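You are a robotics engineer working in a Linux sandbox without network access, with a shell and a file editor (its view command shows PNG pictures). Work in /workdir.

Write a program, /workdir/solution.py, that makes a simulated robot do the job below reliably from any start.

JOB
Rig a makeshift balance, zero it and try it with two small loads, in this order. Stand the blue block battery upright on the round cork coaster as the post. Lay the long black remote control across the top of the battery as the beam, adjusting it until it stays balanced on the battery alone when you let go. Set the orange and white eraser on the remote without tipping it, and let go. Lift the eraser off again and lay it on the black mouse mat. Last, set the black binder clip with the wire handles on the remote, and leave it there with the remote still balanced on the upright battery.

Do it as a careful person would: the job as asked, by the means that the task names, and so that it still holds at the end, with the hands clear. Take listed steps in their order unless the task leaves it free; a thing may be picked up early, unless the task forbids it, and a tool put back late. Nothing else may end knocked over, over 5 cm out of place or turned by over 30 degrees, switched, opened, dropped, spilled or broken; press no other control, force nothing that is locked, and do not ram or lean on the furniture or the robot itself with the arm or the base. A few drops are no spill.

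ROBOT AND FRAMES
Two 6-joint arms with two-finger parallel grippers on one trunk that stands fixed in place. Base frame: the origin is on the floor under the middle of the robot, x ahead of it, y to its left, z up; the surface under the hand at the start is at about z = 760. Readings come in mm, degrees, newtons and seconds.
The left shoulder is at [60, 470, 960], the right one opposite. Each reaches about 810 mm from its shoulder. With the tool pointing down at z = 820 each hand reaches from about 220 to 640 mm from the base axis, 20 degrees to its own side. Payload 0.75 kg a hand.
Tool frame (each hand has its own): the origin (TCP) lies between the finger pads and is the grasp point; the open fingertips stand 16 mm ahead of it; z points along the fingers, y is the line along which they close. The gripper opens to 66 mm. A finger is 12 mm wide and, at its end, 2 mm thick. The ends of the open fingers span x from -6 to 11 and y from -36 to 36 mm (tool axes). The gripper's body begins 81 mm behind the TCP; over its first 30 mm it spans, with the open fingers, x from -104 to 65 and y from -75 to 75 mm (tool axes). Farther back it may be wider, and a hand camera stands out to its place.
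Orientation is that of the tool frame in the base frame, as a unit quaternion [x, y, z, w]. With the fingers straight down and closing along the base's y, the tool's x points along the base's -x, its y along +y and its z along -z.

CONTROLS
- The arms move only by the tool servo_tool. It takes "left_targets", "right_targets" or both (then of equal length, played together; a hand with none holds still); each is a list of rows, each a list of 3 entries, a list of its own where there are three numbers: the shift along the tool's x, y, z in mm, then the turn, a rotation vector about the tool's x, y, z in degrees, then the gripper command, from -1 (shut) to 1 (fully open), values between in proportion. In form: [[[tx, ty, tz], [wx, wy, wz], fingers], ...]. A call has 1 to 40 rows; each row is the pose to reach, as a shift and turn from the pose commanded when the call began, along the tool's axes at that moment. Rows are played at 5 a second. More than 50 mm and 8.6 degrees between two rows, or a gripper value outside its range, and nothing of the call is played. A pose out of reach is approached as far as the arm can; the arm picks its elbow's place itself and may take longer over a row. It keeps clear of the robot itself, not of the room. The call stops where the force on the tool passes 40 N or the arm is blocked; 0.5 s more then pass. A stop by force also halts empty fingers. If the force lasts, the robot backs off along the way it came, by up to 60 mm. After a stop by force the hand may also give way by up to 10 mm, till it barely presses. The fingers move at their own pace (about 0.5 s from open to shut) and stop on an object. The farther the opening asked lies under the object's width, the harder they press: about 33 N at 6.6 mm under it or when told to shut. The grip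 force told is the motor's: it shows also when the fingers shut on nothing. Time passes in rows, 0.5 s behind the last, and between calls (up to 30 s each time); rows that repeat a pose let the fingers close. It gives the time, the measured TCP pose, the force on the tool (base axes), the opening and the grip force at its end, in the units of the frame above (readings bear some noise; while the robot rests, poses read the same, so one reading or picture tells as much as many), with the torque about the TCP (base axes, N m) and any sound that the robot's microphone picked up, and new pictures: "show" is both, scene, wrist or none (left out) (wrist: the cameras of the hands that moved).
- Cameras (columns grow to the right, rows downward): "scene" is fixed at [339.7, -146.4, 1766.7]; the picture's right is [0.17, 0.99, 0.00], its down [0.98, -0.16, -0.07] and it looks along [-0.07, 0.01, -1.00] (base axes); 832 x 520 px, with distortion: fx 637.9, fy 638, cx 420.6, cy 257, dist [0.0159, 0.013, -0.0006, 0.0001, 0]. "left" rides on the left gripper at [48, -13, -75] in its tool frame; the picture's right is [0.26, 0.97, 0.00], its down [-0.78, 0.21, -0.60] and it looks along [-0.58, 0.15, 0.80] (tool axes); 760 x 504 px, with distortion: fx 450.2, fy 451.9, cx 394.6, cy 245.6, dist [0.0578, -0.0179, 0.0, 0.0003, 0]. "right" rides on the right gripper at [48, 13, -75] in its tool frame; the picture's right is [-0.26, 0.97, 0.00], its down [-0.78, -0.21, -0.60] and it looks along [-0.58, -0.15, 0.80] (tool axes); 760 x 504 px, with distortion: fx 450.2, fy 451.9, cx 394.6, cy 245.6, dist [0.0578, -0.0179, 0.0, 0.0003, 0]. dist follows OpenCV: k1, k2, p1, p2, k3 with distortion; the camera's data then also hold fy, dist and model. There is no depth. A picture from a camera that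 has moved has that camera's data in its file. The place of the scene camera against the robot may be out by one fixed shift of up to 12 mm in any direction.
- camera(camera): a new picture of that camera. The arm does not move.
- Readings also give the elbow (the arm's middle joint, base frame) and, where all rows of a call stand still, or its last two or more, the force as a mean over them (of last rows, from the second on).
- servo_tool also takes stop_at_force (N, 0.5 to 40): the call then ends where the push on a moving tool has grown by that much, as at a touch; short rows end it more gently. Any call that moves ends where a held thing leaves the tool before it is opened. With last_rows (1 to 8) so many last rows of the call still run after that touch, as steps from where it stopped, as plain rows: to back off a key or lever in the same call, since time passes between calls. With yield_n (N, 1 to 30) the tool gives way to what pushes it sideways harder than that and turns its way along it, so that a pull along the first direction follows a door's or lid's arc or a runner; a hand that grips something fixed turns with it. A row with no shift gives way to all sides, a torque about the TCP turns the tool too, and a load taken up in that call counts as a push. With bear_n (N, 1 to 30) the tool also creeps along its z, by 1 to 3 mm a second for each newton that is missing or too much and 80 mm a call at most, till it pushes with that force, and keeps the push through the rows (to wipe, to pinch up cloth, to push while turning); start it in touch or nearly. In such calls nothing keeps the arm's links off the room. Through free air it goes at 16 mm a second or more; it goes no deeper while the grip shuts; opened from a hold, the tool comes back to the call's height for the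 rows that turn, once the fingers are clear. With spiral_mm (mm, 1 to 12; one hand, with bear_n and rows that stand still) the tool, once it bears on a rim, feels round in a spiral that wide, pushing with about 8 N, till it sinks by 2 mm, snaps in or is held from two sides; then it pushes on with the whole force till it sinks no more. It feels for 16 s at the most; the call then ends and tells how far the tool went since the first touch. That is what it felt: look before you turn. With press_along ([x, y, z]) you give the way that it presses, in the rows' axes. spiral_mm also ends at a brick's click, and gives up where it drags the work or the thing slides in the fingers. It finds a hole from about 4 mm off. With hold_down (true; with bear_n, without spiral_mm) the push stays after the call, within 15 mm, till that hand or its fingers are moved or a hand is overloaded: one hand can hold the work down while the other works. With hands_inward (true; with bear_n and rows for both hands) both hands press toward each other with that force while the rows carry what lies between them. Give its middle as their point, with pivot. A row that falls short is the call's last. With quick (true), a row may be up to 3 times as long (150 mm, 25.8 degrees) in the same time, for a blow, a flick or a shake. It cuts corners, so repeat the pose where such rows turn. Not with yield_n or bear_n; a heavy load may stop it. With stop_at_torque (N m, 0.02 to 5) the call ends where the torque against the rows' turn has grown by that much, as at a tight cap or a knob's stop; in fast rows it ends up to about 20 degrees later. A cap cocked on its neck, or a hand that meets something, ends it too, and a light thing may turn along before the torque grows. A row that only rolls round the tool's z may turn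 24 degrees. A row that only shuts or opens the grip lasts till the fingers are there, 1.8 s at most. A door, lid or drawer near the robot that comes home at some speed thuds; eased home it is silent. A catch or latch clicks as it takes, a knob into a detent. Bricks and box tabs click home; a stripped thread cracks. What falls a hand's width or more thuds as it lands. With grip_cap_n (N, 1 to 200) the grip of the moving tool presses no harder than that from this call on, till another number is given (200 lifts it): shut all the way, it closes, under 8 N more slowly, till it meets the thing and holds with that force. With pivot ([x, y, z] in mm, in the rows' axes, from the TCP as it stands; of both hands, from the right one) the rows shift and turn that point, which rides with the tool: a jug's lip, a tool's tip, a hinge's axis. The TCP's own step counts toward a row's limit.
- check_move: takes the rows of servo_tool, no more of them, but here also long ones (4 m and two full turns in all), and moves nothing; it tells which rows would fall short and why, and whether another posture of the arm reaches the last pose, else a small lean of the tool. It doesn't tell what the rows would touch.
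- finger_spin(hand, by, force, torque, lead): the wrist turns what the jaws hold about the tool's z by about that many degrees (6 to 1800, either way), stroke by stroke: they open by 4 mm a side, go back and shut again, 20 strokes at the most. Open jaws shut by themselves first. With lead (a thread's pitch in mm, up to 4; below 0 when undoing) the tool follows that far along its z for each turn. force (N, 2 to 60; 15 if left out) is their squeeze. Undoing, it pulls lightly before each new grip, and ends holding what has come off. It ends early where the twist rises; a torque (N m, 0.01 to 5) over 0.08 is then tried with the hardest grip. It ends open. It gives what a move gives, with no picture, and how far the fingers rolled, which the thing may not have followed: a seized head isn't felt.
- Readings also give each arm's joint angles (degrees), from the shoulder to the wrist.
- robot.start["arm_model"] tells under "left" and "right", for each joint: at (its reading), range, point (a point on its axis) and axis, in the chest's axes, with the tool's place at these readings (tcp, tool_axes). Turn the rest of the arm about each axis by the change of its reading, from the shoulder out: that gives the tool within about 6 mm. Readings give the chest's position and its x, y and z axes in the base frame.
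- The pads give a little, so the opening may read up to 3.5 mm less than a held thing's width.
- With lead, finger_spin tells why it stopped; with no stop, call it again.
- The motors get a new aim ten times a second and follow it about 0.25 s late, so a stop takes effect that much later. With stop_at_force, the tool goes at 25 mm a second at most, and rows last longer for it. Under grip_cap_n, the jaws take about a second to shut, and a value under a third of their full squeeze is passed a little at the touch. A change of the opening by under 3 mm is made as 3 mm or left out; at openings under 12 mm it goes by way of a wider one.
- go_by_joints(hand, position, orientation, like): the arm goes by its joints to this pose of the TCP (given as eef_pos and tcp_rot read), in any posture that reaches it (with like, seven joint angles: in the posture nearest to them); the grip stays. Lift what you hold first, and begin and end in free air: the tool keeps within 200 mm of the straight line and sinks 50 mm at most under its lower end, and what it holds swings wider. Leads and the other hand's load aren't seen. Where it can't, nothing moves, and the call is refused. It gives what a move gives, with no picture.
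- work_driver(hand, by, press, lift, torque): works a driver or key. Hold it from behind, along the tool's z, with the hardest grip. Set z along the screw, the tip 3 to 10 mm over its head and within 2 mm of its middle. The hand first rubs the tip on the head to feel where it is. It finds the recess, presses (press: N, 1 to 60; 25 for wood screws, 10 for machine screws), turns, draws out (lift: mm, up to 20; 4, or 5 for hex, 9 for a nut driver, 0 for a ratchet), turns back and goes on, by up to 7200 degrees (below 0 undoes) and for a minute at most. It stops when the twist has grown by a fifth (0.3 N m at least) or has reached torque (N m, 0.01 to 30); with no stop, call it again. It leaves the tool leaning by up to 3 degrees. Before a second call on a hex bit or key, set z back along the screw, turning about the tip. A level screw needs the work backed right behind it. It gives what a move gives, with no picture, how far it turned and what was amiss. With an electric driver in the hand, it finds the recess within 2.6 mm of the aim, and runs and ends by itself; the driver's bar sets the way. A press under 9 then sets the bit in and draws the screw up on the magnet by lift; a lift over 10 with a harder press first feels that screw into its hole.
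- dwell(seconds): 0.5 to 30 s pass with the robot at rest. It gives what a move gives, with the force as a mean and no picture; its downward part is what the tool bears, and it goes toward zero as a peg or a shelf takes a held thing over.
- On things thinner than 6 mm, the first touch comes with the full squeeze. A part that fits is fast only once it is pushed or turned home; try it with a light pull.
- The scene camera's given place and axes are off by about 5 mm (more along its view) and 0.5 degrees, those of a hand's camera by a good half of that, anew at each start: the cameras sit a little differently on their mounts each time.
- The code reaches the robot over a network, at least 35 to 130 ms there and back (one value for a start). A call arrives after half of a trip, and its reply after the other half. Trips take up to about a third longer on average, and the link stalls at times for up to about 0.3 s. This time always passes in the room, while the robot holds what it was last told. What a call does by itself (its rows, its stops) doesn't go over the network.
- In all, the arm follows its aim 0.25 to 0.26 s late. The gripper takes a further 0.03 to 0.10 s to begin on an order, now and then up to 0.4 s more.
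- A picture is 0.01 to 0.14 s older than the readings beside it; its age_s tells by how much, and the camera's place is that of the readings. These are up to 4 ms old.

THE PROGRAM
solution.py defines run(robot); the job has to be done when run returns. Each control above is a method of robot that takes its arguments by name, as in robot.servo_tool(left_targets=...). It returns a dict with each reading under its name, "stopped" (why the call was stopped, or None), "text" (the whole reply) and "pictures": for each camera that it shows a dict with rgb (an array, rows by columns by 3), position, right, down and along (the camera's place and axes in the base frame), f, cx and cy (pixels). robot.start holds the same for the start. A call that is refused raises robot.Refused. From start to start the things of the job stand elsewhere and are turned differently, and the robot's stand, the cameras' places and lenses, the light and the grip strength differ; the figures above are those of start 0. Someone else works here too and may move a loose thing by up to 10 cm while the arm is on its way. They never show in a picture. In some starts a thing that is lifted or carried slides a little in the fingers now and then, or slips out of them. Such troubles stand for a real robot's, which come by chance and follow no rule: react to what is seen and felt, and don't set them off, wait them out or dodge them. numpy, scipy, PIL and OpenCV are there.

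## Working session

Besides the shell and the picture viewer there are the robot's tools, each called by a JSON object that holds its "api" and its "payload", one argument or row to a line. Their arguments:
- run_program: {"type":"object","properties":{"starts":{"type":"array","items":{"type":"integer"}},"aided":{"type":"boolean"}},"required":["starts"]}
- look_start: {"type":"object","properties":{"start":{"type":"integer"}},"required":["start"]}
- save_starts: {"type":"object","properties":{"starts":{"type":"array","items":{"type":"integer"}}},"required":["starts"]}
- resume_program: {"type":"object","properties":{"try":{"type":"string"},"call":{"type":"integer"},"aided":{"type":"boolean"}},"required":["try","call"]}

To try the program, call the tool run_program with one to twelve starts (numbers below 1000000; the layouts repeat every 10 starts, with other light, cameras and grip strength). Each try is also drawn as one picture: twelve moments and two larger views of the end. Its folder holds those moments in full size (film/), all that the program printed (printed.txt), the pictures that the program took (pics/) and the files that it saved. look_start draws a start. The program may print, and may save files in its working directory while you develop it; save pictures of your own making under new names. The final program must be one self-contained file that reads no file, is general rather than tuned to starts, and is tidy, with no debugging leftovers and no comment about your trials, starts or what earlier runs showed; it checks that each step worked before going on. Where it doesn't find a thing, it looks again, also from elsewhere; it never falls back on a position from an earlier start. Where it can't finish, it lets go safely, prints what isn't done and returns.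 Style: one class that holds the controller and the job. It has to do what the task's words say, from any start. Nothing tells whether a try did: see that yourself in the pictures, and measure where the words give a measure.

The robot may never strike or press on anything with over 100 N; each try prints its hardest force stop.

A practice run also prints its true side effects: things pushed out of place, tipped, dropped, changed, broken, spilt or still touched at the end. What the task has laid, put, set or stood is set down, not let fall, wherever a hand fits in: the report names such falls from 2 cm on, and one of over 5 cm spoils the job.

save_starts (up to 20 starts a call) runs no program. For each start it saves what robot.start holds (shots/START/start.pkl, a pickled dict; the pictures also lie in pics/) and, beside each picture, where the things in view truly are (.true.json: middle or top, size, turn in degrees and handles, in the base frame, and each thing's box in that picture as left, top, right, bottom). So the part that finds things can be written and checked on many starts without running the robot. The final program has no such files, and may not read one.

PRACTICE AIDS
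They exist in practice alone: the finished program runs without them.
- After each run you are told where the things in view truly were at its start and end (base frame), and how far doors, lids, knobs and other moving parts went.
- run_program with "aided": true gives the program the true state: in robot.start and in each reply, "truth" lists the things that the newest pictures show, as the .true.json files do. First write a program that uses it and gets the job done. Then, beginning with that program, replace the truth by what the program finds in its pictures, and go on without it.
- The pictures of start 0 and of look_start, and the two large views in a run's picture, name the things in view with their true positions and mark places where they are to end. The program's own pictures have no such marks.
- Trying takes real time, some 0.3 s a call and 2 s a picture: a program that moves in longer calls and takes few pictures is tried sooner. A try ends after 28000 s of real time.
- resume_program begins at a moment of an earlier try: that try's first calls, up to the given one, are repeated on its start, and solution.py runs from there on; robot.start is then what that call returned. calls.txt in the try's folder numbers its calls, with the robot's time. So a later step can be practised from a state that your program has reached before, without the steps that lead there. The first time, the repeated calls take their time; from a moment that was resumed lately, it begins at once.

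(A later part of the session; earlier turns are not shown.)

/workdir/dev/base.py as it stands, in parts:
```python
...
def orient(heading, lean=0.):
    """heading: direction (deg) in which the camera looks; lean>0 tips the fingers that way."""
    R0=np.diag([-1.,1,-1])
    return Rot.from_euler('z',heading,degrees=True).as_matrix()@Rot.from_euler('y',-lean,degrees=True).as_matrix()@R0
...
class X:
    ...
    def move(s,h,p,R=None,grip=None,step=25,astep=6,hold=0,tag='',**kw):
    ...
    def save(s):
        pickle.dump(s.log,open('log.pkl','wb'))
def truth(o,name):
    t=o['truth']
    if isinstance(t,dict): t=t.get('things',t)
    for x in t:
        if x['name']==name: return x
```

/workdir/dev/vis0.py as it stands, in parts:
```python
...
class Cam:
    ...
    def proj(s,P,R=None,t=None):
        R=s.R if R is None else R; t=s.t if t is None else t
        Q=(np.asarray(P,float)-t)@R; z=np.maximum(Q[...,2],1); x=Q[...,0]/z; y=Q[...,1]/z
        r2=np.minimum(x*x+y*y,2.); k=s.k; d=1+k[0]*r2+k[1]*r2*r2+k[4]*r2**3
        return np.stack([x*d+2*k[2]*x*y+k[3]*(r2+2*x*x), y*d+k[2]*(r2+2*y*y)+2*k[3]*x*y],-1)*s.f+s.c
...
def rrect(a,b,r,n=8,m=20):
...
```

{"api": "run_program", "payload": {
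  "starts": [5],
  "aided": true
}}

```text
start 5: the program ran to its end; ended at 87 s after 47 calls; force stops 0; side effects: none; picture: runs/003_start5/film.png
truly, at the start (base frame, mm): block battery middle [460.0, -130.0, 787.0], turned -90.0 degrees; coaster middle [480.0, -10.0, 766.0], turned -90.0 degrees; remote control middle [336.0, 164.0, 769.0], turned -179.0 degrees; eraser middle [380.0, 0.0, 769.0], turned -90.0 degrees; mouse mat middle [471.0, -93.0, 761.0], turned -91.0 degrees; binder clip middle [380.0, -110.0, 771.0], turned 0.0 degrees; number pad dot key middle [410.0, 116.0, 785.0], slid to -0.0 (shut 0.0, open 4.0); number pad zero key middle [410.0, 145.0, 785.0], slid to -0.0 (shut 0.0, open 4.0); number pad two key middle [429.0, 135.0, 786.0], slid to -0.0 (shut 0.0, open 4.0); number pad three key middle [429.0, 116.0, 786.0], slid to -0.0 (shut 0.0, open 4.0); number pad enter key middle [420.0, 97.0, 786.0], slid to -0.0 (shut 0.0, open 4.0); number pad one key middle [429.0, 154.0, 786.0], slid to -0.0 (shut 0.0, open 4.0); number pad five key middle [448.0, 135.0, 787.0], slid to -0.0 (shut 0.0, open 4.0); number pad six key middle [448.0, 116.0, 787.0], slid to -0.0 (shut 0.0, open 4.0); number pad four key middle [448.0, 155.0, 787.0], slid to -0.0 (shut 0.0, open 4.0); right key middle [409.0, 178.0, 785.0], slid to -0.0 (shut 0.0, open 4.0)
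truly, at the end (base frame, mm): coaster middle [480.0, -10.0, 766.0], turned -90.0 degrees; remote control middle [336.0, 164.0, 769.0], turned -179.0 degrees; eraser middle [380.0, 0.0, 769.0], turned -90.0 degrees; mouse mat middle [471.0, -93.0, 761.0], turned -91.0 degrees; binder clip middle [380.0, -110.0, 771.0], turned 0.0 degrees; number pad minus key middle [486.0, 98.0, 790.0], slid to -0.0 (shut 0.0, open 4.0); number pad plus key middle [458.0, 97.0, 788.0], slid to -0.0 (shut 0.0, open 4.0); lock key middle [510.0, 98.0, 791.0], slid to -0.0 (shut 0.0, open 4.0); number pad enter key middle [420.0, 97.0, 786.0], slid to -0.0 (shut 0.0, open 4.0); number pad star key middle [486.0, 117.0, 790.0], slid to -0.0 (shut 0.0, open 4.0); number pad nine key middle [467.0, 117.0, 788.0], slid to -0.0 (shut 0.0, open 4.0); volume up key middle [510.0, 117.0, 791.0], slid to -0.0 (shut 0.0, open 4.0); number pad six key middle [448.0, 116.0, 787.0], slid to -0.0 (shut 0.0, open 4.0); number pad three key middle [429.0, 116.0, 786.0], slid to -0.0 (shut 0.0, open 4.0); left mouse button middle [552.0, -119.0, 789.0], slid to -0.0 (shut 0.0, open 1.0); number pad slash key middle [486.0, 136.0, 790.0], slid to -0.0 (shut 0.0, open 4.0)
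truly, parts that move: number pad dot key slides from 0 (shut) to 4 (open) mm: -0 at the start, -0 to -0 on the way, -0 at the end; number pad zero key slides from 0 (shut) to 4 (open) mm: -0 at the start, -0 to -0 on the way, -0 at the end; number pad two key slides from 0 (shut) to 4 (open) mm: -0 at the start, -0 to -0 on the way, -0 at the end; number pad three key slides from 0 (shut) to 4 (open) mm: -0 at the start, -0 to -0 on the way, -0 at the end; number pad enter key slides from 0 (shut) to 4 (open) mm: -0 at the start, -0 to -0 on the way, -0 at the end; number pad one key slides from 0 (shut) to 4 (open) mm: -0 at the start, -0 to -0 on the way, -0 at the end; number pad five key slides from 0 (shut) to 4 (open) mm: -0 at the start, -0 to -0 on the way, -0 at the end; number pad six key slides from 0 (shut) to 4 (open) mm: -0 at the start, -0 to -0 on the way, -0 at the end
2, -7.5, -3.1] [47.9, 52.8, 0.0, 33.9, -0.8, 79.2, 3.2]
   dw 61.6 [ 0.3  0.1 -7. ] [-5.5, -6.1, -2.1] [47.9, 52.8, 0.0, 33.9, -0.8, 79.3, 3.1]
   dw 66.2 [ 0.6  0.3 -6.4] [-3.1, -2.3, -2.2] [47.9, 52.8, 0.0, 33.8, -0.8, 79.3, 3.1]
   dw 74.9 [ 0.7  0.3 -5.9] [-1.7, -0.2, -1.3] [47.8, 52.7, 0.0, 33.7, -0.8, 79.3, 3.1]
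l2 right t 75.7 cmd [478.5  -8.5 925. ] err [ 1.9 -1.4 -5.9] [-0.5  0.5 -0.3] F [-7.8, -10.3, -3.3] gap 65.9 0.1 q [47.8, 52.8, 0.0, 33.7, -0.8, 79.4, 3.1] 
l2 right t 76.5 cmd [477.  -7. 925.] err [ 1.9 -1.1 -5.8] [-0.5  0.5 -0.2] F [-1.9, -2.6, -0.3] gap 65.9 0.1 q [48.1, 52.7, 0.0, 33.7, -0.8, 79.4, 3.3] 
l2 right t 77.4 cmd [475.5  -5.5 925. ] err [ 1.1 -0.9 -5.8] [-0.5  0.5 -0.2] F [-1.0, -2.5, -1.7] gap 65.9 0.1 q [48.3, 52.7, 0.0, 33.7, -0.9, 79.3, 3.5] 
l2 right t 78.2 cmd [474.  -4. 925.] err [ 1.5 -1.2 -5.3] [-0.5  0.5 -0.2] F [-13.0, -15.7, -5.2] gap 65.9 0.1 q [48.5, 52.7, 0.0, 33.6, -0.9, 79.4, 3.7] 
l2 right t 79.0 cmd [472.5  -2.5 925. ] err [ 1.7 -1.3 -5.4] [-0.5  0.5 -0.2] F [-9.9, -12.2, -4.0] gap 65.9 0.1 q [48.7, 52.7, 0.0, 33.6, -1.0, 79.4, 3.9] 
l2 right t 79.9 cmd [471.  -1. 925.] err [ 1.5 -1.2 -4. ] [-0.4  0.4 -0.2] F [-12.5, -16.1, -5.1] gap 65.9 0.1 q [48.9, 52.8, 0.0, 33.3, -1.0, 79.5, 4.1] 
l2 right t 80.7 cmd [4.695e+02 5.000e-01 9.250e+02] err [ 0.6 -0.9 -3.9] [-0.4  0.4 -0.1] F [-15.4, -19.5, -4.8] gap 65.9 0.0 q [49.2, 52.8, 0.0, 33.3, -1.1, 79.6, 4.4] 
r2 right t 81.5 cmd [471.  -1. 925.] err [-0.9  0.7 -3.8] [-0.4  0.4 -0.1] F [-10.1, -10.9, -3.0] gap 65.9 0.0 q [49.2, 52.8, 0.0, 33.3, -1.1, 79.6, 4.4] 
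r2 right t 82.4 cmd [472.5  -2.5 925. ] err [-1.7  1.8 -3.4] [-0.4  0.4 -0.1] F [-11.2, -12.4, -3.0] gap 65.9 0.0 q [49.1, 52.8, 0.0, 33.2, -1.1, 79.6, 4.3] 
r2 right t 83.2 cmd [474.  -4. 925.] err [-1.4  1.8 -3.7] [-0.5  0.4 -0.1] F [-12.3, -11.7, -3.7] gap 65.9 0.0 q [48.9, 52.8, 0.0, 33.2, -1.1, 79.6, 4.1] 
r2 right t 84.0 cmd [475.5  -5.5 925. ] err [-1.4  1.7 -3.8] [-0.5  0.4 -0.1] F [5.2, 8.5, 3.8] gap 65.9 0.0 q [48.7, 52.8, 0.0, 33.3, -1.1, 79.6, 3.9] 
r2 right t 84.9 cmd [477.  -7. 925.] err [-0.6  1.6 -3.9] [-0.5  0.4 -0.2] F [8.6, 10.4, 4.1] gap 65.9 0.0 q [48.5, 52.8, 0.0, 33.3, -1.0, 79.6, 3.6] 
r2 right t 85.7 cmd [478.5  -8.5 925. ] err [-0.8  1.4 -5. ] [-0.5  0.5 -0.2] F [-0.3, 1.4, 0.2] gap 65.9 0.1 q [48.3, 52.8, 0.0, 33.4, -1.0, 79.6, 3.5] 
r2 right t 86.5 cmd [480. -10. 925.] err [-0.8  1.3 -5.1] [-0.5  0.5 -0.2] F [7.8, 10.1, 3.7] gap 65.9 0.0 q [48.0, 52.8, 0.0, 33.5, -0.9, 79.5, 3.2]
```

```bash
cd /workdir; head -37 runs/003_start5/printed.txt | sed 's/gap.*q//' | cut -c1-170
```

```text
park left t 2.2 cmd [ 280.  280. 1000.] err [ 1.7 -3.1 -0.7] [-0.2 -0.3  0.3] F [9.2, -10.1, 2.1]  [41.1, -11.2, 0.0, 114.1, 0.0, 76.7, -3.7] 
a right t 5.0 cmd [480. -10. 940.] err [-0.7  1.   2.2] [-0.1 -0.1 -0.2] F [-20.1, -22.4, -6.0]  [48.0, 52.7, 0.0, 29.6, -0.9, 82.9, 3.2] 
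   dw 6.2 [0.  1.7 1.5] [-20.4, -22.5, -5.3] [48.0, 53.0, 0.0, 29.0, -0.9, 83.1, 3.2]
   dw 7.8 [0.2 1.7 1.6] [-18.8, -19.6, -5.2] [48.0, 53.1, 0.0, 28.9, -0.9, 83.1, 3.2]
   dw 10.4 [0.4 1.7 1.5] [-15.0, -15.0, -3.3] [48.0, 53.1, 0.0, 28.8, -0.9, 83.1, 3.2]
   dw 15.1 [0.7 1.5 1.4] [-12.4, -12.0, -2.0] [47.9, 53.2, 0.0, 28.7, -0.9, 83.1, 3.2]
   dw 23.7 [1.  1.5 0.6] [-6.6, -7.6, -0.2] [47.9, 53.3, 0.0, 28.6, -0.9, 83.2, 3.2]
down right t 24.7 cmd [480. -10. 900.] err [ 0.3  0.7 -4.1] [-0.5  0.5 -0.2] F [10.2, 13.5, 3.7]  [47.9, 52.6, 0.0, 38.4, -0.9, 74.8, 3.2] 
   dw 25.9 [ 0.3  0.5 -5. ] [11.0, 12.0, 3.6] [47.9, 52.6, 0.0, 38.6, -0.9, 74.6, 3.2]
   dw 27.6 [ 0.2  0.4 -5.3] [8.9, 10.7, 1.6] [47.9, 52.6, 0.0, 38.7, -0.9, 74.6, 3.2]
   dw 30.2 [ 0.1  0.5 -5.3] [6.6, 8.0, 2.2] [47.9, 52.6, 0.0, 38.7, -0.9, 74.5, 3.2]
   dw 34.9 [ 0.   0.3 -5.5] [4.1, 5.4, 2.0] [47.9, 52.6, 0.0, 38.8, -0.9, 74.5, 3.2]
   dw 43.5 [ 0.   0.3 -5.7] [2.0, 2.2, 1.0] [47.9, 52.5, 0.0, 38.9, -0.9, 74.4, 3.2]
d2 right t 44.3 cmd [480. -10. 898.] err [ 0.   0.1 -5.6] [-0.6  0.5 -0.3] F [12.4, 13.5, 3.3]  [47.9, 52.5, 0.0, 39.3, -0.9, 74.1, 3.2] 
d2 right t 45.1 cmd [480. -10. 896.] err [ 0.3  0.4 -3.6] [-0.5  0.5 -0.2] F [10.9, 11.2, 4.2]  [47.9, 52.5, 0.0, 39.3, -0.9, 73.9, 3.2] 
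d2 right t 46.0 cmd [480. -10. 894.] err [ 0.2  0.1 -4.3] [-0.5  0.5 -0.2] F [11.0, 13.4, 3.3]  [47.9, 52.5, 0.0, 39.8, -0.8, 73.5, 3.2] 
d2 right t 46.8 cmd [480. -10. 892.] err [ 0.  -0.1 -5.1] [-0.5  0.5 -0.2] F [12.2, 12.0, 3.2]  [47.9, 52.4, 0.0, 40.5, -0.8, 72.9, 3.2] 
u3 right t 47.6 cmd [480. -10. 895.] err [ 0.  -0.1 -8.2] [-0.5  0.5 -0.2] F [1.5, 4.0, -1.2]  [47.9, 52.4, 0.0, 40.5, -0.8, 72.9, 3.2] 
u3 right t 48.7 cmd [480. -10. 898.] err [ -1.3  -1.4 -11.5] [-0.9  0.8 -0.2] F [-9.4, -9.0, -4.6]  [47.9, 52.5, 0.0, 40.4, -0.8, 73.4, 3.2] 
u3 right t 49.5 cmd [480. -10. 901.] err [ -0.7  -1.  -10.8] [-0.9  0.8 -0.2] F [-11.6, -11.5, -5.3]  [47.9, 52.5, 0.0, 39.7, -0.8, 74.1, 3.2] 
u3 right t 50.4 cmd [480. -10. 904.] err [ -0.7  -1.  -11.2] [-0.9  0.8 -0.2] F [-11.5, -12.2, -4.7]  [47.9, 52.5, 0.0, 39.1, -0.8, 74.6, 3.2] 
u3 right t 51.2 cmd [480. -10. 907.] err [ -0.4  -0.5 -10.8] [-0.9  0.7 -0.3] F [-3.7, -5.4, -3.5]  [47.9, 52.5, 0.0, 38.5, -0.8, 75.2, 3.2] 
u3 right t 52.0 cmd [480. -10. 910.] err [-0.3 -0.3 -9.8] [-0.9  0.7 -0.3] F [-11.9, -14.4, -5.5]  [47.9, 52.6, 0.0, 37.6, -0.8, 76.0, 3.2] 
u3 right t 52.8 cmd [480. -10. 913.] err [ 0.2  0.1 -8.3] [-0.7  0.6 -0.3] F [-13.5, -15.5, -5.1]  [47.9, 52.6, 0.0, 36.7, -0.8, 76.7, 3.2] 
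u3 right t 53.7 cmd [480. -10. 916.] err [-0.6 -0.3 -9.9] [-0.9  0.7 -0.3] F [-11.4, -12.6, -6.3]  [47.9, 52.7, 0.0, 36.3, -0.8, 77.2, 3.2] 
u3 right t 54.6 cmd [480. -10. 919.] err [-0.2  0.  -9.2] [-0.7  0.7 -0.2] F [-13.0, -15.2, -5.7]  [47.9, 52.7, 0.0, 35.5, -0.8, 77.8, 3.2] 
u3 right t 55.4 cmd [480. -10. 922.] err [ -0.6  -0.5 -10.8] [-0.9  0.8 -0.2] F [-11.8, -12.2, -7.0]  [47.9, 52.7, 0.0, 35.3, -0.8, 78.3, 3.2] 
u3 right t 56.2 cmd [480. -10. 925.] err [ 0.   0.  -8.2] [-0.7  0.6 -0.4] F [-11.5, -13.5, -5.7]  [47.9, 52.8, 0.0, 34.0, -0.8, 79.2, 3.2] 
   dw 57.4 [ 0.   0.  -7.9] [-8.0, -10.4, -4.4] [47.9, 52.8, 0.0, 34.0, -0.8, 79.2, 3.2]
   dw 59.0 [ 0.2  0.1 -7.5] [-7.2, -7.5, -3.1] [47.9, 52.8, 0.0, 33.9, -0.8, 79.2, 3.2]
   dw 61.6 [ 0.3  0.1 -7. ] [-5.5, -6.1, -2.1] [47.9, 52.8, 0.0, 33.9, -0.8, 79.3, 3.1]
   dw 66.2 [ 0.6  0.3 -6.4] [-3.1, -2.3, -2.2] [47.9, 52.8, 0.0, 33.8, -0.8, 79.3, 3.1]
   dw 74.9 [ 0.7  0.3 -5.9] [-1.7, -0.2, -1.3] [47.8, 52.7, 0.0, 33.7, -0.8, 79.3, 3.1]
l2 right t 75.7 cmd [478.5  -8.5 925. ] err [ 1.9 -1.4 -5.9] [-0.5  0.5 -0.3] F [-7.8, -10.3, -3.3]  [47.8, 52.8, 0.0, 33.7, -0.8, 79.4, 3.1] 
l2 right t 76.5 cmd [477.  -7. 925.] err [ 1.9 -1.1 -5.8] [-0.5  0.5 -0.2] F [-1.9, -2.6, -0.3]  [48.1, 52.7, 0.0, 33.7, -0.8, 79.4, 3.3] 
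l2 right t 77.4 cmd [475.5  -5.5 925. ] err [ 1.1 -0.9 -5.8] [-0.5  0.5 -0.2] F [-1.0, -2.5, -1.7]  [48.3, 52.7, 0.0, 33.7, -0.9, 79.3, 3.5] 
l2 right t 78.2 cmd [474.  -4. 925.] err [ 1.5 -1.2 -5.3] [-0.5  0.5 -0.2] F [-13.0, -15.7, -5.2]  [48.5, 52.7, 0.0, 33.6, -0.9, 79.4, 3.7] 
```

```bash
cd /workdir; cat > dev/e3.py <<'EOF'
def run(robot):
    x=X(robot)
    T={n:np.array(truth(robot.start,n)['centre']) for n in ['block battery','coaster','remote control','eraser','binder clip']}
    c=T['coaster']; rng=np.random.default_rng(1)
    try:
        x.move('left',[280,280,1000],orient(-45),tag='park')
        x.move('right',[280,-180,1000],orient(45),tag='park',show='scene')
        for k in range(20):
            hd=rng.uniform(20,100); le=rng.uniform(0,25); z=rng.uniform(860,980)
            aim=c[:2]+[-40,-50]+rng.uniform(-30,30,2)
            back=(z-763)*np.tan(np.radians(le+20))*.7
            p=np.r_[aim-back*np.array([np.cos(np.radians(hd)),np.sin(np.radians(hd))]),z]
            p[1]=max(p[1],c[1]-130); p[0]=max(p[0],290)
            x.move('right',p,orient(hd,le),tag=f'R{k}',show='wrist',hold=2)
        x.move('right',[270,-230,1020],orient(45),tag='park')
        for k in range(20):
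            hd=rng.uniform(-100,-30); le=rng.uniform(10,32); z=rng.uniform(860,980)
            aim=c[:2]+[-40,0]+rng.uniform(-30,30,2)
            back=(z-763)*np.tan(np.radians(le+20))*.8
            p=np.r_[aim-back*np.array([np.cos(np.radians(hd)),np.sin(np.radians(hd))]),z]
            p[0]=max(p[0],290)
            x.move('left',p,orient(hd,le),tag=f'L{k}',show='wrist',hold=2)
    finally:
        x.save()
EOF
cat dev/base.py dev/e3.py > solution.py
```

```text
(no output)
```

{"api": "run_program", "payload": {
  "starts": [0,7],
  "aided": true
}}

```text
start 0: the program ran to its end; ended at 87 s after 43 calls; force stops 0; side effects: none; picture: runs/004_start0/film.png
truly, at the start (base frame, mm): block battery middle [410.0, -180.0, 787.0], turned -90.0 degrees; coaster middle [430.0, -60.0, 766.0], turned -90.0 degrees; remote control middle [290.0, 168.0, 769.0], turned 175.0 degrees; eraser middle [330.0, -50.0, 769.0], turned -90.0 degrees; mouse mat middle [422.0, -143.0, 761.0], turned -91.0 degrees; binder clip middle [330.0, -160.0, 771.0], turned 0.0 degrees; number pad enter key middle [370.0, 47.0, 786.0], slid to -0.0 (shut 0.0, open 4.0); number pad dot key middle [360.0, 66.0, 785.0], slid to -0.0 (shut 0.0, open 4.0); number pad three key middle [379.0, 66.0, 786.0], slid to -0.0 (shut 0.0, open 4.0); number pad two key middle [379.0, 85.0, 786.0], slid to -0.0 (shut 0.0, open 4.0); number pad zero key middle [360.0, 95.0, 785.0], slid to -0.0 (shut 0.0, open 4.0); number pad six key middle [398.0, 67.0, 787.0], slid to -0.0 (shut 0.0, open 4.0); number pad plus key middle [408.0, 48.0, 788.0], slid to -0.0 (shut 0.0, open 4.0); number pad five key middle [398.0, 86.0, 787.0], slid to -0.0 (shut 0.0, open 4.0); number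 pad one key middle [379.0, 104.0, 786.0], slid to -0.0 (shut 0.0, open 4.0); number pad nine key middle [417.0, 67.0, 788.0], slid to -0.0 (shut 0.0, open 4.0)
truly, at the end (base frame, mm): block battery middle [410.0, -180.0, 787.0], turned -90.0 degrees; coaster middle [430.0, -60.0, 766.0], turned -90.0 degrees; remote control middle [290.0, 168.0, 769.0], turned 175.0 degrees; eraser middle [330.0, -50.0, 769.0], turned -90.0 degrees; mouse mat middle [422.0, -143.0, 761.0], turned -91.0 degrees; binder clip middle [330.0, -160.0, 771.0], turned 0.0 degrees; number pad enter key middle [370.0, 47.0, 786.0], slid to -0.0 (shut 0.0, open 4.0); number pad three key middle [379.0, 66.0, 786.0], slid to -0.0 (shut 0.0, open 4.0); number pad plus key middle [408.0, 48.0, 788.0], slid to -0.0 (shut 0.0, open 4.0); number pad six key middle [398.0, 67.0, 787.0], slid to -0.0 (shut 0.0, open 4.0); number pad two key middle [379.0, 85.0, 786.0], slid to -0.0 (shut 0.0, open 4.0); number pad five key middle [398.0, 86.0, 787.0], slid to -0.0 (shut 0.0, open 4.0); number pad nine key middle [417.0, 67.0, 788.0], slid to -0.0 (shut 0.0, open 4.0); number pad minus key middle [436.0, 48.0, 790.0], slid to -0.0 (shut 0.0, open 4.0); number pad eight key middle [417.0, 86.0, 788.0], slid to -0.0 (shut 0.0, open 4.0); number pad four key middle [398.0, 105.0, 787.0], slid to -0.0 (shut 0.0, open 4.0)
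truly, parts that move: number pad enter key slides from 0 (shut) to 4 (open) mm: -0 at the start, -0 to -0 on the way, -0 at the end; number pad dot key slides from 0 (shut) to 4 (open) mm: -0 at the start, -0 to -0 on the way, -0 at the end; number pad three key slides from 0 (shut) to 4 (open) mm: -0 at the start, -0 to -0 on the way, -0 at the end; number pad two key slides from 0 (shut) to 4 (open) mm: -0 at the start, -0 to -0 on the way, -0 at the end; number pad zero key slides from 0 (shut) to 4 (open) mm: -0 at the start, -0 to -0 on the way, -0 at the end; number pad six key slides from 0 (shut) to 4 (open) mm: -0 at the start, -0 to -0 on the way, -0 at the end; number pad plus key slides from 0 (shut) to 4 (open) mm: -0 at the start, -0 to -0 on the way, -0 at the end; number pad five key slides from 0 (shut) to 4 (open) mm: -0 at the start, -0 to -0 on the way, -0 at the end
ft t 55.8 cmd [296.1  79.4 947.2] err [-0.9 -2.  -5.3] [ 0.8  0.5 -0. ] F [8.0, -12.6, 0.4] gap 65.9 0.0 q [59.1, 7.0, 0.0, 108.9, -0.1, 36.5, 0.1] 
L5 left t 58.0 cmd [360.3 -11.8 884.4] err [-3.6 -0.2  4.8] [-0.2 -0.4  0.2] F [-11.2, 18.3, -1.1] gap 65.9 0.1 q [57.2, 38.3, 0.0, 66.0, 3.9, 63.4, -18.4] 
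L6 left t 60.3 cmd [373.9 111.7 976.6] err [ 0.6 -1.6 -6.6] [0.7 0.7 0.1] F [10.9, -11.5, -1.7] gap 65.9 0.1 q [43.6, 13.3, 0.0, 92.7, 15.0, 56.8, -40.6] 
L7 left t 62.5 cmd [295.2  53.3 970.1] err [-0.7  1.6  0.9] [ 0.2 -0.1 -0. ] F [-3.4, 8.7, -5.1] gap 65.9 0.1 q [63.3, 10.8, 0.0, 96.4, -8.4, 51.0, 20.2] 
L8 left t 65.0 cmd [374.7  24.5 885.5] err [-1.8  0.5  5.4] [-0.2 -0.4 -0. ] F [-12.3, 13.2, -0.3] gap 65.9 0.1 q [49.7, 32.0, 0.0, 78.7, 17.5, 55.2, -53.2] 
L9 left t 67.8 cmd [312.4  -1.8 952.3] err [ -0.    1.7 -11.1] [1.3 0.4 0.2] F [3.2, -5.3, -3.7] gap 65.9 0.1 q [63.8, 27.4, 0.0, 75.1, -6.1, 63.3, 20.9] 
L10 left t 69.4 cmd [338.8 -36.8 895.4] err [0.7 2.9 3.5] [0.2 0.1 0.2] F [-7.4, 17.5, 0.2] gap 65.9 0.0 q [64.4, 37.6, 0.0, 66.6, -11.3, 60.4, 36.4] 
L11 left t 70.9 cmd [322.3  19.1 907.1] err [ -0.1  -1.1 -11.7] [1.  0.4 0.1] F [8.4, -15.9, -2.9] gap 65.9 0.1 q [61.1, 28.9, 0.0, 81.4, -3.9, 57.1, 14.2] 
L12 left t 72.9 cmd [350.3 106.1 935. ] err [-0.1 -0.7 -7.5] [ 0.5  0.8 -0.1] F [10.7, -10.6, -1.3] gap 65.9 0.1 q [45.6, 10.1, 0.0, 108.9, 24.2, 35.9, -43.6] 
L13 left t 74.4 cmd [345.  101.1 972.9] err [-0.7  2.   5.5] [-0.7 -0.4  0. ] F [-9.8, 10.8, -4.0] gap 65.9 0.0 q [48.2, 10.9, 0.0, 93.9, 11.0, 58.7, -34.5] 
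L14 left t 76.6 cmd [308.8  12.1 937. ] err [-1.  3.  5.] [-0.4 -0.2 -0.3] F [-7.5, 14.6, -3.0] gap 65.9 0.1 q [63.3, 22.3, 0.0, 83.8, -5.9, 56.3, 18.6] 
L15 left t 78.3 cmd [387.   -6.6 919.2] err [-0.1 -0.4  3.1] [-0.4 -0.2  0.3] F [-15.1, 19.5, -3.9] gap 65.9 0.1 q [55.0, 41.3, 0.0, 54.0, 1.7, 74.1, -9.9] 
L16 left t 80.1 cmd [359.6 -29.  885.1] err [  0.2   1.8 -14.7] [ 1.4  1.  -0. ] F [11.1, -19.2, -1.3] gap 65.9 0.0 q [60.3, 39.2, 0.0, 69.2, -5.0, 54.1, 14.9] 
L17 left t 82.3 cmd [385.3  75.3 891.5] err [-0.8  1.1 -9.8] [ 0.7  1.  -0.2] F [12.2, -11.3, -3.7] gap 65.9 0.0 q [43.5, 22.6, 0.0, 99.9, 31.9, 35.9, -57.8] 
L18 left t 84.6 cmd [327.4 -13.9 903.5] err [-1.   0.9  3.6] [-0.3 -0.3 -0. ] F [-6.6, 15.6, -2.1] gap 65.9 0.0 q [64.1, 28.1, 0.0, 82.9, -11.4, 46.7, 26.6] 
L19 left t 86.6 cmd [332.4  13.8 917.2] err [ -0.5   1.8 -14. ] [1.1 0.8 0.3] F [0.9, -4.3, -7.7] gap 65.9 0.1 q [57.9, 27.5, 0.0, 82.9, 4.1, 53.2, -12.6]

start 7: the program ran to its end; ended at 90 s after 43 calls; force stops 0; side effects: none; picture: runs/004_start7/film.png
truly, at the start (base frame, mm): block battery middle [460.0, -130.0, 787.0], turned -90.0 degrees; coaster middle [480.0, -10.0, 766.0], turned -90.0 degrees; remote control middle [330.0, 177.0, 769.0], turned 5.0 degrees; eraser middle [380.0, 0.0, 769.0], turned -90.0 degrees; mouse mat middle [471.0, -93.0, 761.0], turned -91.0 degrees; binder clip middle [380.0, -110.0, 771.0], turned 0.0 degrees; number pad dot key middle [410.0, 116.0, 785.0], slid to -0.0 (shut 0.0, open 4.0); number pad zero key middle [410.0, 145.0, 785.0], slid to -0.0 (shut 0.0, open 4.0); number pad enter key middle [420.0, 97.0, 786.0], slid to -0.0 (shut 0.0, open 4.0); number pad three key middle [429.0, 116.0, 786.0], slid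 to -0.0 (shut 0.0, open 4.0); number pad two key middle [429.0, 135.0, 786.0], slid to -0.0 (shut 0.0, open 4.0); right key middle [409.0, 178.0, 785.0], slid to -0.0 (shut 0.0, open 4.0); number pad one key middle [429.0, 154.0, 786.0], slid to -0.0 (shut 0.0, open 4.0); down key middle [409.0, 197.0, 785.0], slid to -0.0 (shut 0.0, open 4.0); number pad six key middle [448.0, 116.0, 787.0], slid to -0.0 (shut 0.0, open 4.0); number pad five key middle [448.0, 135.0, 787.0], slid to -0.0 (shut 0.0, open 4.0)
truly, at the end (base frame, mm): block battery middle [460.0, -130.0, 787.0], turned -90.0 degrees; coaster middle [480.0, -10.0, 766.0], turned -90.0 degrees; remote control middle [330.0, 177.0, 769.0], turned 5.0 degrees; eraser middle [380.0, 0.0, 769.0], turned -90.0 degrees; mouse mat middle [471.0, -93.0, 761.0], turned -91.0 degrees; binder clip middle [380.0, -110.0, 771.0], turned 0.0 degrees; number pad enter key middle [420.0, 97.0, 786.0], slid to -0.0 (shut 0.0, open 4.0); number pad dot key middle [410.0, 116.0, 785.0], slid to -0.0 (shut 0.0, open 4.0); number pad three key middle [429.0, 116.0, 786.0], slid to -0.0 (shut 0.0, open 4.0); number pad plus key middle [458.0, 97.0, 788.0], slid to -0.0 (shut 0.0, open 4.0); number pad six key middle [448.0, 116.0, 787.0], slid to -0.0 (shut 0.0, open 4.0); number pad two key middle [429.0, 135.0, 786.0], slid to -0.0 (shut 0.0, open 4.0); number pad zero key middle [410.0, 145.0, 785.0], slid to -0.0 (shut 0.0, open 4.0); number pad five key middle [448.0, 135.0, 787.0], slid to -0.0 (shut 0.0, open 4.0); number pad nine key middle [467.0, 117.0, 788.0], slid to -0.0 (shut 0.0, open 4.0); number pad one key middle [429.0, 154.0, 786.0], slid to -0.0 (shut 0.0, open 4.0)
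truly, parts that move: number pad dot key slides from 0 (shut) to 4 (open) mm: -0 at the start, -0 to -0 on the way, -0 at the end; number pad zero key slides from 0 (shut) to 4 (open) mm: -0 at the start, -0 to -0 on the way, -0 at the end; number pad enter key slides from 0 (shut) to 4 (open) mm: -0 at the start, -0 to -0 on the way, -0 at the end; number pad three key slides from 0 (shut) to 4 (open) mm: -0 at the start, -0 to -0 on the way, -0 at the end; number pad two key slides from 0 (shut) to 4 (open) mm: -0 at the start, -0 to -0 on the way, -0 at the end; right key slides from 0 (shut) to 4 (open) mm: -0 at the start, -0 to -0 on the way, -0 at the end; number pad one key slides from 0 (shut) to 4 (open) mm: -0 at the start, -0 to -0 on the way, -0 at the end; down key slides from 0 (shut) to 4 (open) mm: -0 at the start, -0 to -0 on the way, -0 at the end
eft t 57.8 cmd [346.1 129.4 947.2] err [ 0.2 -0.4 -7.4] [0.6 0.6 0.2] F [13.0, -12.5, 0.4] gap 66.1 0.1 q [47.5, 5.3, 0.0, 111.7, 9.2, 36.3, -17.5] 
L5 left t 60.0 cmd [410.3  38.2 884.4] err [1.4 1.2 3.4] [-0.3 -0.2  0.4] F [-16.6, 18.9, -2.7] gap 66.1 0.0 q [48.9, 36.8, 0.0, 69.0, 5.9, 62.8, -27.3] 
L6 left t 62.4 cmd [423.9 161.7 976.6] err [ 3.7 -4.9 -8. ] [ 0.5  1.  -0.1] F [15.6, -13.8, -0.1] gap 66.1 0.0 q [34.1, 15.7, 0.0, 89.4, 18.0, 60.5, -51.0] 
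L7 left t 64.6 cmd [345.2 103.3 970.1] err [ 1.8 -0.2 -9.7] [1.2 0.8 0.1] F [12.9, -14.7, 1.1] gap 66.1 0.1 q [53.1, 9.7, 0.0, 99.8, -3.4, 49.0, 7.9] 
L8 left t 67.2 cmd [424.7  74.5 885.5] err [-0.6 -1.   2.7] [-0.1 -0.1 -0.2] F [-17.4, 13.7, -1.0] gap 66.1 0.0 q [41.4, 32.6, 0.0, 78.0, 19.5, 58.0, -62.2] 
L9 left t 70.1 cmd [362.4  48.2 952.3] err [  1.6   2.1 -18.6] [ 1.8  1.3 -0.1] F [-0.1, 3.0, -9.9] gap 66.1 0.1 q [55.2, 24.9, 0.0, 80.5, -3.2, 60.6, 11.2] 
L10 left t 71.7 cmd [388.8  13.2 895.4] err [-1.   3.2  3.4] [ 0.2  0.3 -0. ] F [-10.8, 18.0, 0.8] gap 66.1 0.0 q [56.8, 33.4, 0.0, 73.9, -9.0, 56.1, 28.2] 
L11 left t 73.3 cmd [372.3  69.1 907.1] err [  0.4  -0.6 -11.1] [1.1 0.6 0.2] F [12.2, -16.8, -4.5] gap 66.1 0.1 q [52.5, 26.2, 0.0, 85.7, -1.4, 55.2, 4.7] 
L12 left t 75.3 cmd [400.3 156.1 935. ] err [ 0.4 -3.  -9.6] [ 0.5  1.1 -0.2] F [14.5, -10.2, -2.0] gap 66.1 0.0 q [35.0, 11.7, 0.0, 107.1, 29.7, 40.5, -57.0] 
L13 left t 76.9 cmd [395.  151.1 972.9] err [-1.4  1.7  1.8] [-0.2  0.   0. ] F [-13.0, 10.9, -5.1] gap 66.1 0.1 q [38.4, 11.7, 0.0, 93.3, 13.6, 61.0, -45.0] 
L14 left t 79.2 cmd [358.8  62.1 937. ] err [0.8 1.8 1.2] [-0.3 -0.  -0.3] F [-11.5, 16.7, -2.9] gap 66.1 0.0 q [54.4, 19.9, 0.0, 88.4, -2.6, 53.8, 8.4] 
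L15 left t 81.0 cmd [437.   43.4 919.2] err [-0.9  0.6  1.4] [-0.3 -0.3  0. ] F [-19.0, 21.0, -5.1] gap 66.1 0.0 q [47.5, 39.0, 0.0, 58.3, 3.1, 72.5, -18.0] 
L16 left t 82.8 cmd [409.6  21.  885.1] err [  0.9   2.1 -17.4] [ 1.4  1.3 -0.2] F [15.2, -19.3, -1.9] gap 66.1 0.0 q [52.4, 36.7, 0.0, 74.3, -1.9, 51.3, 5.6] 
L17 left t 85.0 cmd [435.3 125.3 891.5] err [ -1.6  -3.4 -12.2] [0.4 1.1 0. ] F [15.6, -13.2, -6.0] gap 66.1 0.1 q [34.6, 24.4, 0.0, 97.5, 35.0, 40.6, -67.4] 
L18 left t 87.5 cmd [377.4  36.1 903.5] err [2.4 2.3 4.1] [-0.3 -0.3 -0. ] F [-10.1, 17.6, -1.6] gap 66.1 0.2 q [55.2, 24.9, 0.0, 88.1, -6.8, 43.5, 15.5] 
L19 left t 89.5 cmd [382.4  63.8 917.2] err [-1.2  2.1 -8.8] [0.8 0.8 0.1] F [-7.3, 6.6, -6.4] gap 66.1 0.0 q [49.2, 25.0, 0.0, 85.9, 7.3, 53.3, -22.9]
```

```bash
cd /workdir; cat > dev/gt.py <<'EOF'
import sys; sys.path.insert(0,'/workdir/dev')
from vis0 import *; from mont import mont
from scipy.optimize import least_squares
from scipy.ndimage import map_coordinates, gaussian_filter1d
FING={'left':[[(0,118),(256,100),(258,170),(70,504),(0,504)],[(542,175),(517,215),(582,504),(760,504),(760,280)]],
      'right':[[(238,172),(262,210),(188,504),(0,504),(0,280)],[(522,95),(760,105),(760,504),(718,504),(522,145)]]}
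def fmask(h):
    m=np.ones((504,760),np.uint8)
    for p in FING[h]: cv2.fillPoly(m,[np.array(p)],0)
    return cv2.erode(m,np.ones((11,11),np.uint8),borderValue=0)
def model(T,mp):
    """points, outward directions"""
    out=[]
    m=T['mouse mat']; t=dict(m); t['centre']=[m['centre'][0]+mp[0],m['centre'][1]+mp[1]]; t['yaw']=m['yaw']+mp[2]; t['size']=[320+mp[3],274+mp[4]]
    P=rrect(t['size'][0],t['size'][1],mp[5],8,60); a=np.radians(t['yaw'])
    P=P@np.array([[np.cos(a),np.sin(a)],[-np.sin(a),np.cos(a)]])+t['centre'][:2]
    out.append((np.c_[P,np.full(len(P),763.)],1))
    c=T['coaster']['centre']; a=np.linspace(0,2*np.pi,150,endpoint=False)
    out.append((np.c_[c[0]+mp[6]*np.cos(a),c[1]+mp[6]*np.sin(a),a*0+769],-1))
    Ps=[];Ts=[];S=[]
    for P,s in out:
        t=np.roll(P,-1,0)-np.roll(P,1,0); t/=np.linalg.norm(t,axis=1)[:,None]
        Ps.append(P);Ts.append(t);S.append(np.full(len(P),s))
    return np.vstack(Ps),np.vstack(Ts),np.concatenate(S)
def pose(cam,x): return Rot.from_rotvec(x[:3],degrees=True).as_matrix()@cam.R, cam.t+x[3:]
def measure(cam,h,x,P,Tn,S,rng,feat,mask):
    R,t=pose(cam,x)
    N=np.c_[Tn[:,1],-Tn[:,0],Tn[:,2]]
    P=P.copy()
    near=np.einsum('ij,ij->i',N,t-P)>0
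    dz=np.where(near&(S>0),-3.,0); P[:,2]+=dz
    uv=cam.proj(P,R,t); tg=cam.proj(P+Tn*.5,R,t)-uv; n=np.c_[tg[:,1],-tg[:,0]]; n/=np.linalg.norm(n,axis=1)[:,None]+1e-9
    n*=np.sign(np.einsum('ij,ij->i',n,cam.proj(P+N*.5,R,t)-uv))[:,None]
    ok=(((P-t)@R[:,2])>40)&(uv[:,0]>3)&(uv[:,0]<756)&(uv[:,1]>3)&(uv[:,1]<500)&(np.linalg.norm(P-t,axis=1)<480)
    ok&=~(near&(S<0))|(rng>3)
    s=np.arange(-rng-2,rng+2.1,.5); Q=uv[:,None]+s[None,:,None]*n[:,None]
    v=map_coordinates(feat,[Q[...,1],Q[...,0]],order=1,mode='nearest'); mk=map_coordinates(mask,[Q[...,1],Q[...,0]],order=0)
    g=gaussian_filter1d(v,2,axis=1,order=1)*2*S[:,None]*mk
    g[:,:4]=0; g[:,-4:]=0
    k=g.argmax(1); i=np.arange(len(P)); gm=g[i,k]; ok&=(gm>10)&(k>4)&(k<len(s)-5)
    k=np.clip(k,1,len(s)-2); a,b,c=g[i,k-1],g[i,k],g[i,k+1]; ok&=(a>0)&(c>0)
    d=s[k]+.25*(a-c)/(a-2*b+c-1e-9)
    return ok,dz,uv+d[:,None]*n,n
def fit(cam,h,T,mp,x0,sched=(35,20,10,5,3,3)):
    P,Tn,S=model(T,mp); x=x0.copy(); feat=cam.rgb[...,0].astype(np.float32); mask=fmask(h)
    for rng in sched:
        ok,dz,q,n=measure(cam,h,x,P,Tn,S,rng,feat,mask); Pk=(P+np.outer(dz,[0,0,1]))[ok]
        f=lambda x:np.r_[np.einsum('ij,ij->i',cam.proj(Pk,*pose(cam,x))-q[ok],n[ok]),(x-x0)/[2,2,2,8,8,8]*rng/8]
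        r=least_squares(f,x,loss='cauchy',f_scale=rng/8); x=r.x
    return x,(ok,dz,q,n),r
def things(L):
    T={}
    for d in L:
        for t in d.get('truth',[]): T[t['name']]=t
    return T
if __name__=='__main__':
    for run in sys.argv[1:]:
        L=pickle.load(open(run+'/log.pkl','rb')); T=things(L)
        mp=np.array([0,0,0,0,0,20,50.]); V=[(d,h,Cam(d['pictures'][h])) for d in L[1:] for h in('left','right') if h in d.get('pictures',{})]
        X=[np.zeros(6) for v in V]
        for it in range(3):
            M=[]
            for i,(d,h,cam) in enumerate(V):
                x0=np.zeros(6)
                if it:
                    Y=[np.r_[v[2].R.T@X[j][:3],v[2].R.T@X[j][3:]] for j,v in enumerate(V) if v[1]==h]; y=np.median(Y,0); x0=np.r_[cam.R@y[:3],cam.R@y[3:]]
                x,m,r=fit(cam,h,T,mp,x0,(35,20,10,5,3,3) if not it else (16,10,5,3,3)); M.append((x,m,r))
            X=[m[0] for m in M]
            def F(z):
                P,_,_=model(T,np.r_[z[:6],50]); o=[]
                for i,(d,h,cam) in enumerate(V):
                    ok,dz,q,n=M[i][1]; o.append(np.einsum('ij,ij->i',cam.proj((P+np.outer(dz,[0,0,1]))[ok],*pose(cam,z[6+6*i:12+6*i]))-q[ok],n[ok])); o.append((z[6+6*i:12+6*i]-X[i])*.05)
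                return np.concatenate(o)
            if it<2:
                from scipy.sparse import lil_matrix
                ns=[m[1][0].sum()+6 for m in M]; Sp=lil_matrix((sum(ns),6+6*len(V))); Sp[:,:6]=1; k=0
                for i,n_ in enumerate(ns): Sp[k:k+n_,6+6*i:12+6*i]=1; k+=n_
                r=least_squares(F,np.r_[mp[:6],np.ravel(X)],jac_sparsity=Sp,loss='cauchy',f_scale=.5,max_nfev=25,x_scale='jac'); mp[:6]=r.x[:6]; print('mat',mp.round(2))
        out=[]
        for (d,h,cam),(x,m,r) in zip(V,M):
            cov=np.linalg.inv(r.jac.T@r.jac)*.3**2
            Rt=Rot.from_quat(d[h+'_tcp_rot']).as_matrix(); p=np.array(d[h+'_eef_pos']); dR=Rot.from_rotvec(x[:3],degrees=True).as_matrix()
            dp=cam.t+x[3:]+dR@(p-cam.t)-p
            print(d['tag'],'n',m[0].sum(),'med %.2f'%np.median(abs(r.fun)),'rot',x[:3].round(1),'tool',(Rt.T@x[:3]).round(1),'dTCP',dp.round(1),'sd',np.sqrt(np.diag(cov))[3:].max().round(2))
            out.append(dict(tag=d['tag'],h=h,x=x,cov=cov,q=d[h+'_joint angles'],p=p,R=Rt,ct=cam.t,cR=cam.R,cmd=d['cmd'][h],med=np.median(abs(r.fun))))
        pickle.dump(out,open(run+'/gt.pkl','wb'))
EOF
python3 dev/gt.py runs/004_start0 runs/004_start7 > /tmp/o.txt; head -42 /tmp/o.txt
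```

```text
mat [ 5.000e-02  9.000e-02 -1.000e-02  1.100e-01  1.200e-01  2.221e+01
  5.000e+01]
mat [ 8.000e-02  1.500e-01 -2.000e-02  1.900e-01  2.100e-01  2.234e+01
  5.000e+01]
R0 n 131 med 0.08 rot [ 1.7  0.1 -1.4] tool [-0.3 -1.4  1.6] dTCP [1.3 0.9 6.3] sd 0.45
R1 n 171 med 0.09 rot [ 1.9  0.3 -1.3] tool [-0.8 -1.3  1.7] dTCP [-0.6  3.   5.9] sd 0.3
R2 n 168 med 0.10 rot [ 1.8  0.2 -1.1] tool [-0.2 -1.7  1.2] dTCP [-0.7  3.7  6.5] sd 0.36
R3 n 179 med 0.13 rot [ 1.8  0.7 -0.9] tool [-1.6 -1.1  1. ] dTCP [-1.9  5.2  5.2] sd 0.35
R4 n 177 med 0.13 rot [ 2.   0.6 -0.8] tool [-0.8 -1.8  0.9] dTCP [-1.9  4.2  5.6] sd 0.3
R5 n 141 med 0.09 rot [ 1.5  0.8 -0.7] tool [-1.  -1.3  0.9] dTCP [0.8 4.1 7. ] sd 0.86
R6 n 175 med 0.09 rot [ 1.8  0.7 -0.6] tool [-1.5 -1.2  0.7] dTCP [-2.   5.5  5.4] sd 0.34
R7 n 178 med 0.10 rot [ 1.8  0.7 -0.6] tool [-0.6 -1.8  0.7] dTCP [-2.1  5.   5.1] sd 0.73
R8 n 171 med 0.10 rot [ 1.9  0.3 -1.2] tool [-0.4 -1.7  1.4] dTCP [-0.2  2.5  6.9] sd 0.39
R9 n 177 med 0.08 rot [ 1.7  0.7 -0.8] tool [-1.2 -1.1  1.1] dTCP [-2.   4.9  6.4] sd 0.47
R10 n 165 med 0.10 rot [ 1.7  0.1 -1.4] tool [-0.  -1.6  1.5] dTCP [0.5 2.2 6.8] sd 0.3
R11 n 171 med 0.06 rot [ 1.8  1.  -0.7] tool [-1.7  0.1  1.3] dTCP [-3.1  3.6  4.8] sd 0.36
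R12 n 179 med 0.10 rot [ 2.2  0.9 -0.5] tool [-2.2 -0.8  0.6] dTCP [-2.   5.1  4.4] sd 0.29
R13 n 171 med 0.12 rot [ 1.9  0.9 -0.6] tool [-2.  -0.6  0.7] dTCP [-1.6  5.1  5. ] sd 0.38
R14 n 212 med 0.08 rot [ 1.9  1.  -0.6] tool [-2.  -0.2  1. ] dTCP [-2.6  4.7  4.9] sd 0.34
R15 n 204 med 0.09 rot [ 1.9  1.1 -0.5] tool [-1.9  0.4  1.1] dTCP [-3.1  4.   4.5] sd 0.34
R16 n 179 med 0.11 rot [ 1.9  0.7 -0.7] tool [-1.2 -1.7  0.8] dTCP [-2.6  4.6  5.5] sd 0.45
R17 n 138 med 0.07 rot [ 1.9  0.8 -1. ] tool [-1.6 -0.   1.6] dTCP [-2.   2.3  4.2] sd 0.28
R18 n 170 med 0.07 rot [ 1.7  0.6 -0.9] tool [-0.9 -1.5  1. ] dTCP [-2.4  5.   5.4] sd 0.36
R19 n 177 med 0.09 rot [ 1.9  0.9 -0.6] tool [-1.8 -1.   0.7] dTCP [-2.2  5.5  5.1] sd 0.4
L0 n 189 med 0.08 rot [-2.5  1.3  1.5] tool [ 1.9 -1.2 -2.3] dTCP [-5.3  1.6  4.4] sd 0.38
L1 n 198 med 0.11 rot [-2.5  1.1  2. ] tool [ 0.8 -2.2 -2.5] dTCP [-0.5  2.9  6.5] sd 0.15
L2 n 213 med 0.10 rot [-2.6  1.3  1.5] tool [ 1.3 -2.4 -1.9] dTCP [-2.1  1.3  6.2] sd 0.16
L3 n 213 med 0.09 rot [-2.7  1.1  1.9] tool [ 0.5 -2.7 -2.1] dTCP [-1.   1.6  7. ] sd 0.2
L4 n 182 med 0.10 rot [-2.3  1.2  2. ] tool [ 1.  -1.3 -2.8] dTCP [-4.2  3.   4.5] sd 0.34
L5 n 172 med 0.08 rot [-2.4  1.5  1.5] tool [ 1.7 -1.9 -2. ] dTCP [-2.4  0.9  5.2] sd 0.16
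L6 n 182 med 0.08 rot [-2.9  0.8  1.9] tool [ 0.6 -2.7 -2.2] dTCP [-2.6  2.6  6.8] sd 0.37
L7 n 185 med 0.08 rot [-2.2  1.5  1.4] tool [ 1.9 -0.6 -2.3] dTCP [-6.5  1.6  3.3] sd 0.42
L8 n 194 med 0.09 rot [-2.5  1.1  2.1] tool [ 0.  -2.6 -2.3] dTCP [0.1 2.3 6.9] sd 0.14
L9 n 190 med 0.07 rot [-2.2  1.6  1.2] tool [ 2.3 -0.4 -1.9] dTCP [-5.4  0.2  3.5] sd 0.25
L10 n 152 med 0.13 rot [-2.1  1.7  1.2] tool [ 2.1  0.3 -2. ] dTCP [-4.5  0.9  2.6] sd 0.38
L11 n 187 med 0.08 rot [-2.2  1.5  1.6] tool [ 2.2 -0.7 -2.2] dTCP [-4.6  0.9  3.9] sd 0.21
L12 n 161 med 0.10 rot [-2.4  0.5  2.7] tool [-0.3 -2.2 -2.9] dTCP [-0.6  4.9  6.4] sd 0.45
L13 n 168 med 0.09 rot [-2.9  0.9  1.7] tool [ 0.8 -2.6 -2.1] dTCP [-3.9  1.9  5.5] sd 0.56
L14 n 185 med 0.08 rot [-2.1  1.5  1.4] tool [ 2.  -0.5 -2.1] dTCP [-5.5  0.6  3.5] sd 0.37
L15 n 207 med 0.09 rot [-2.6  1.5  1. ] tool [ 2.2 -1.7 -1.4] dTCP [-3.2  0.7  5.1] sd 0.18
L16 n 153 med 0.10 rot [-2.3  1.5  1.5] tool [ 2.  -0.7 -2.3] dTCP [-3.   1.7  3.9] sd 0.17
L17 n 150 med 0.11 rot [-2.2  0.4  3. ] tool [-0.8 -2.1 -3. ] dTCP [1.6 5.7 7.2] sd 0.33
```

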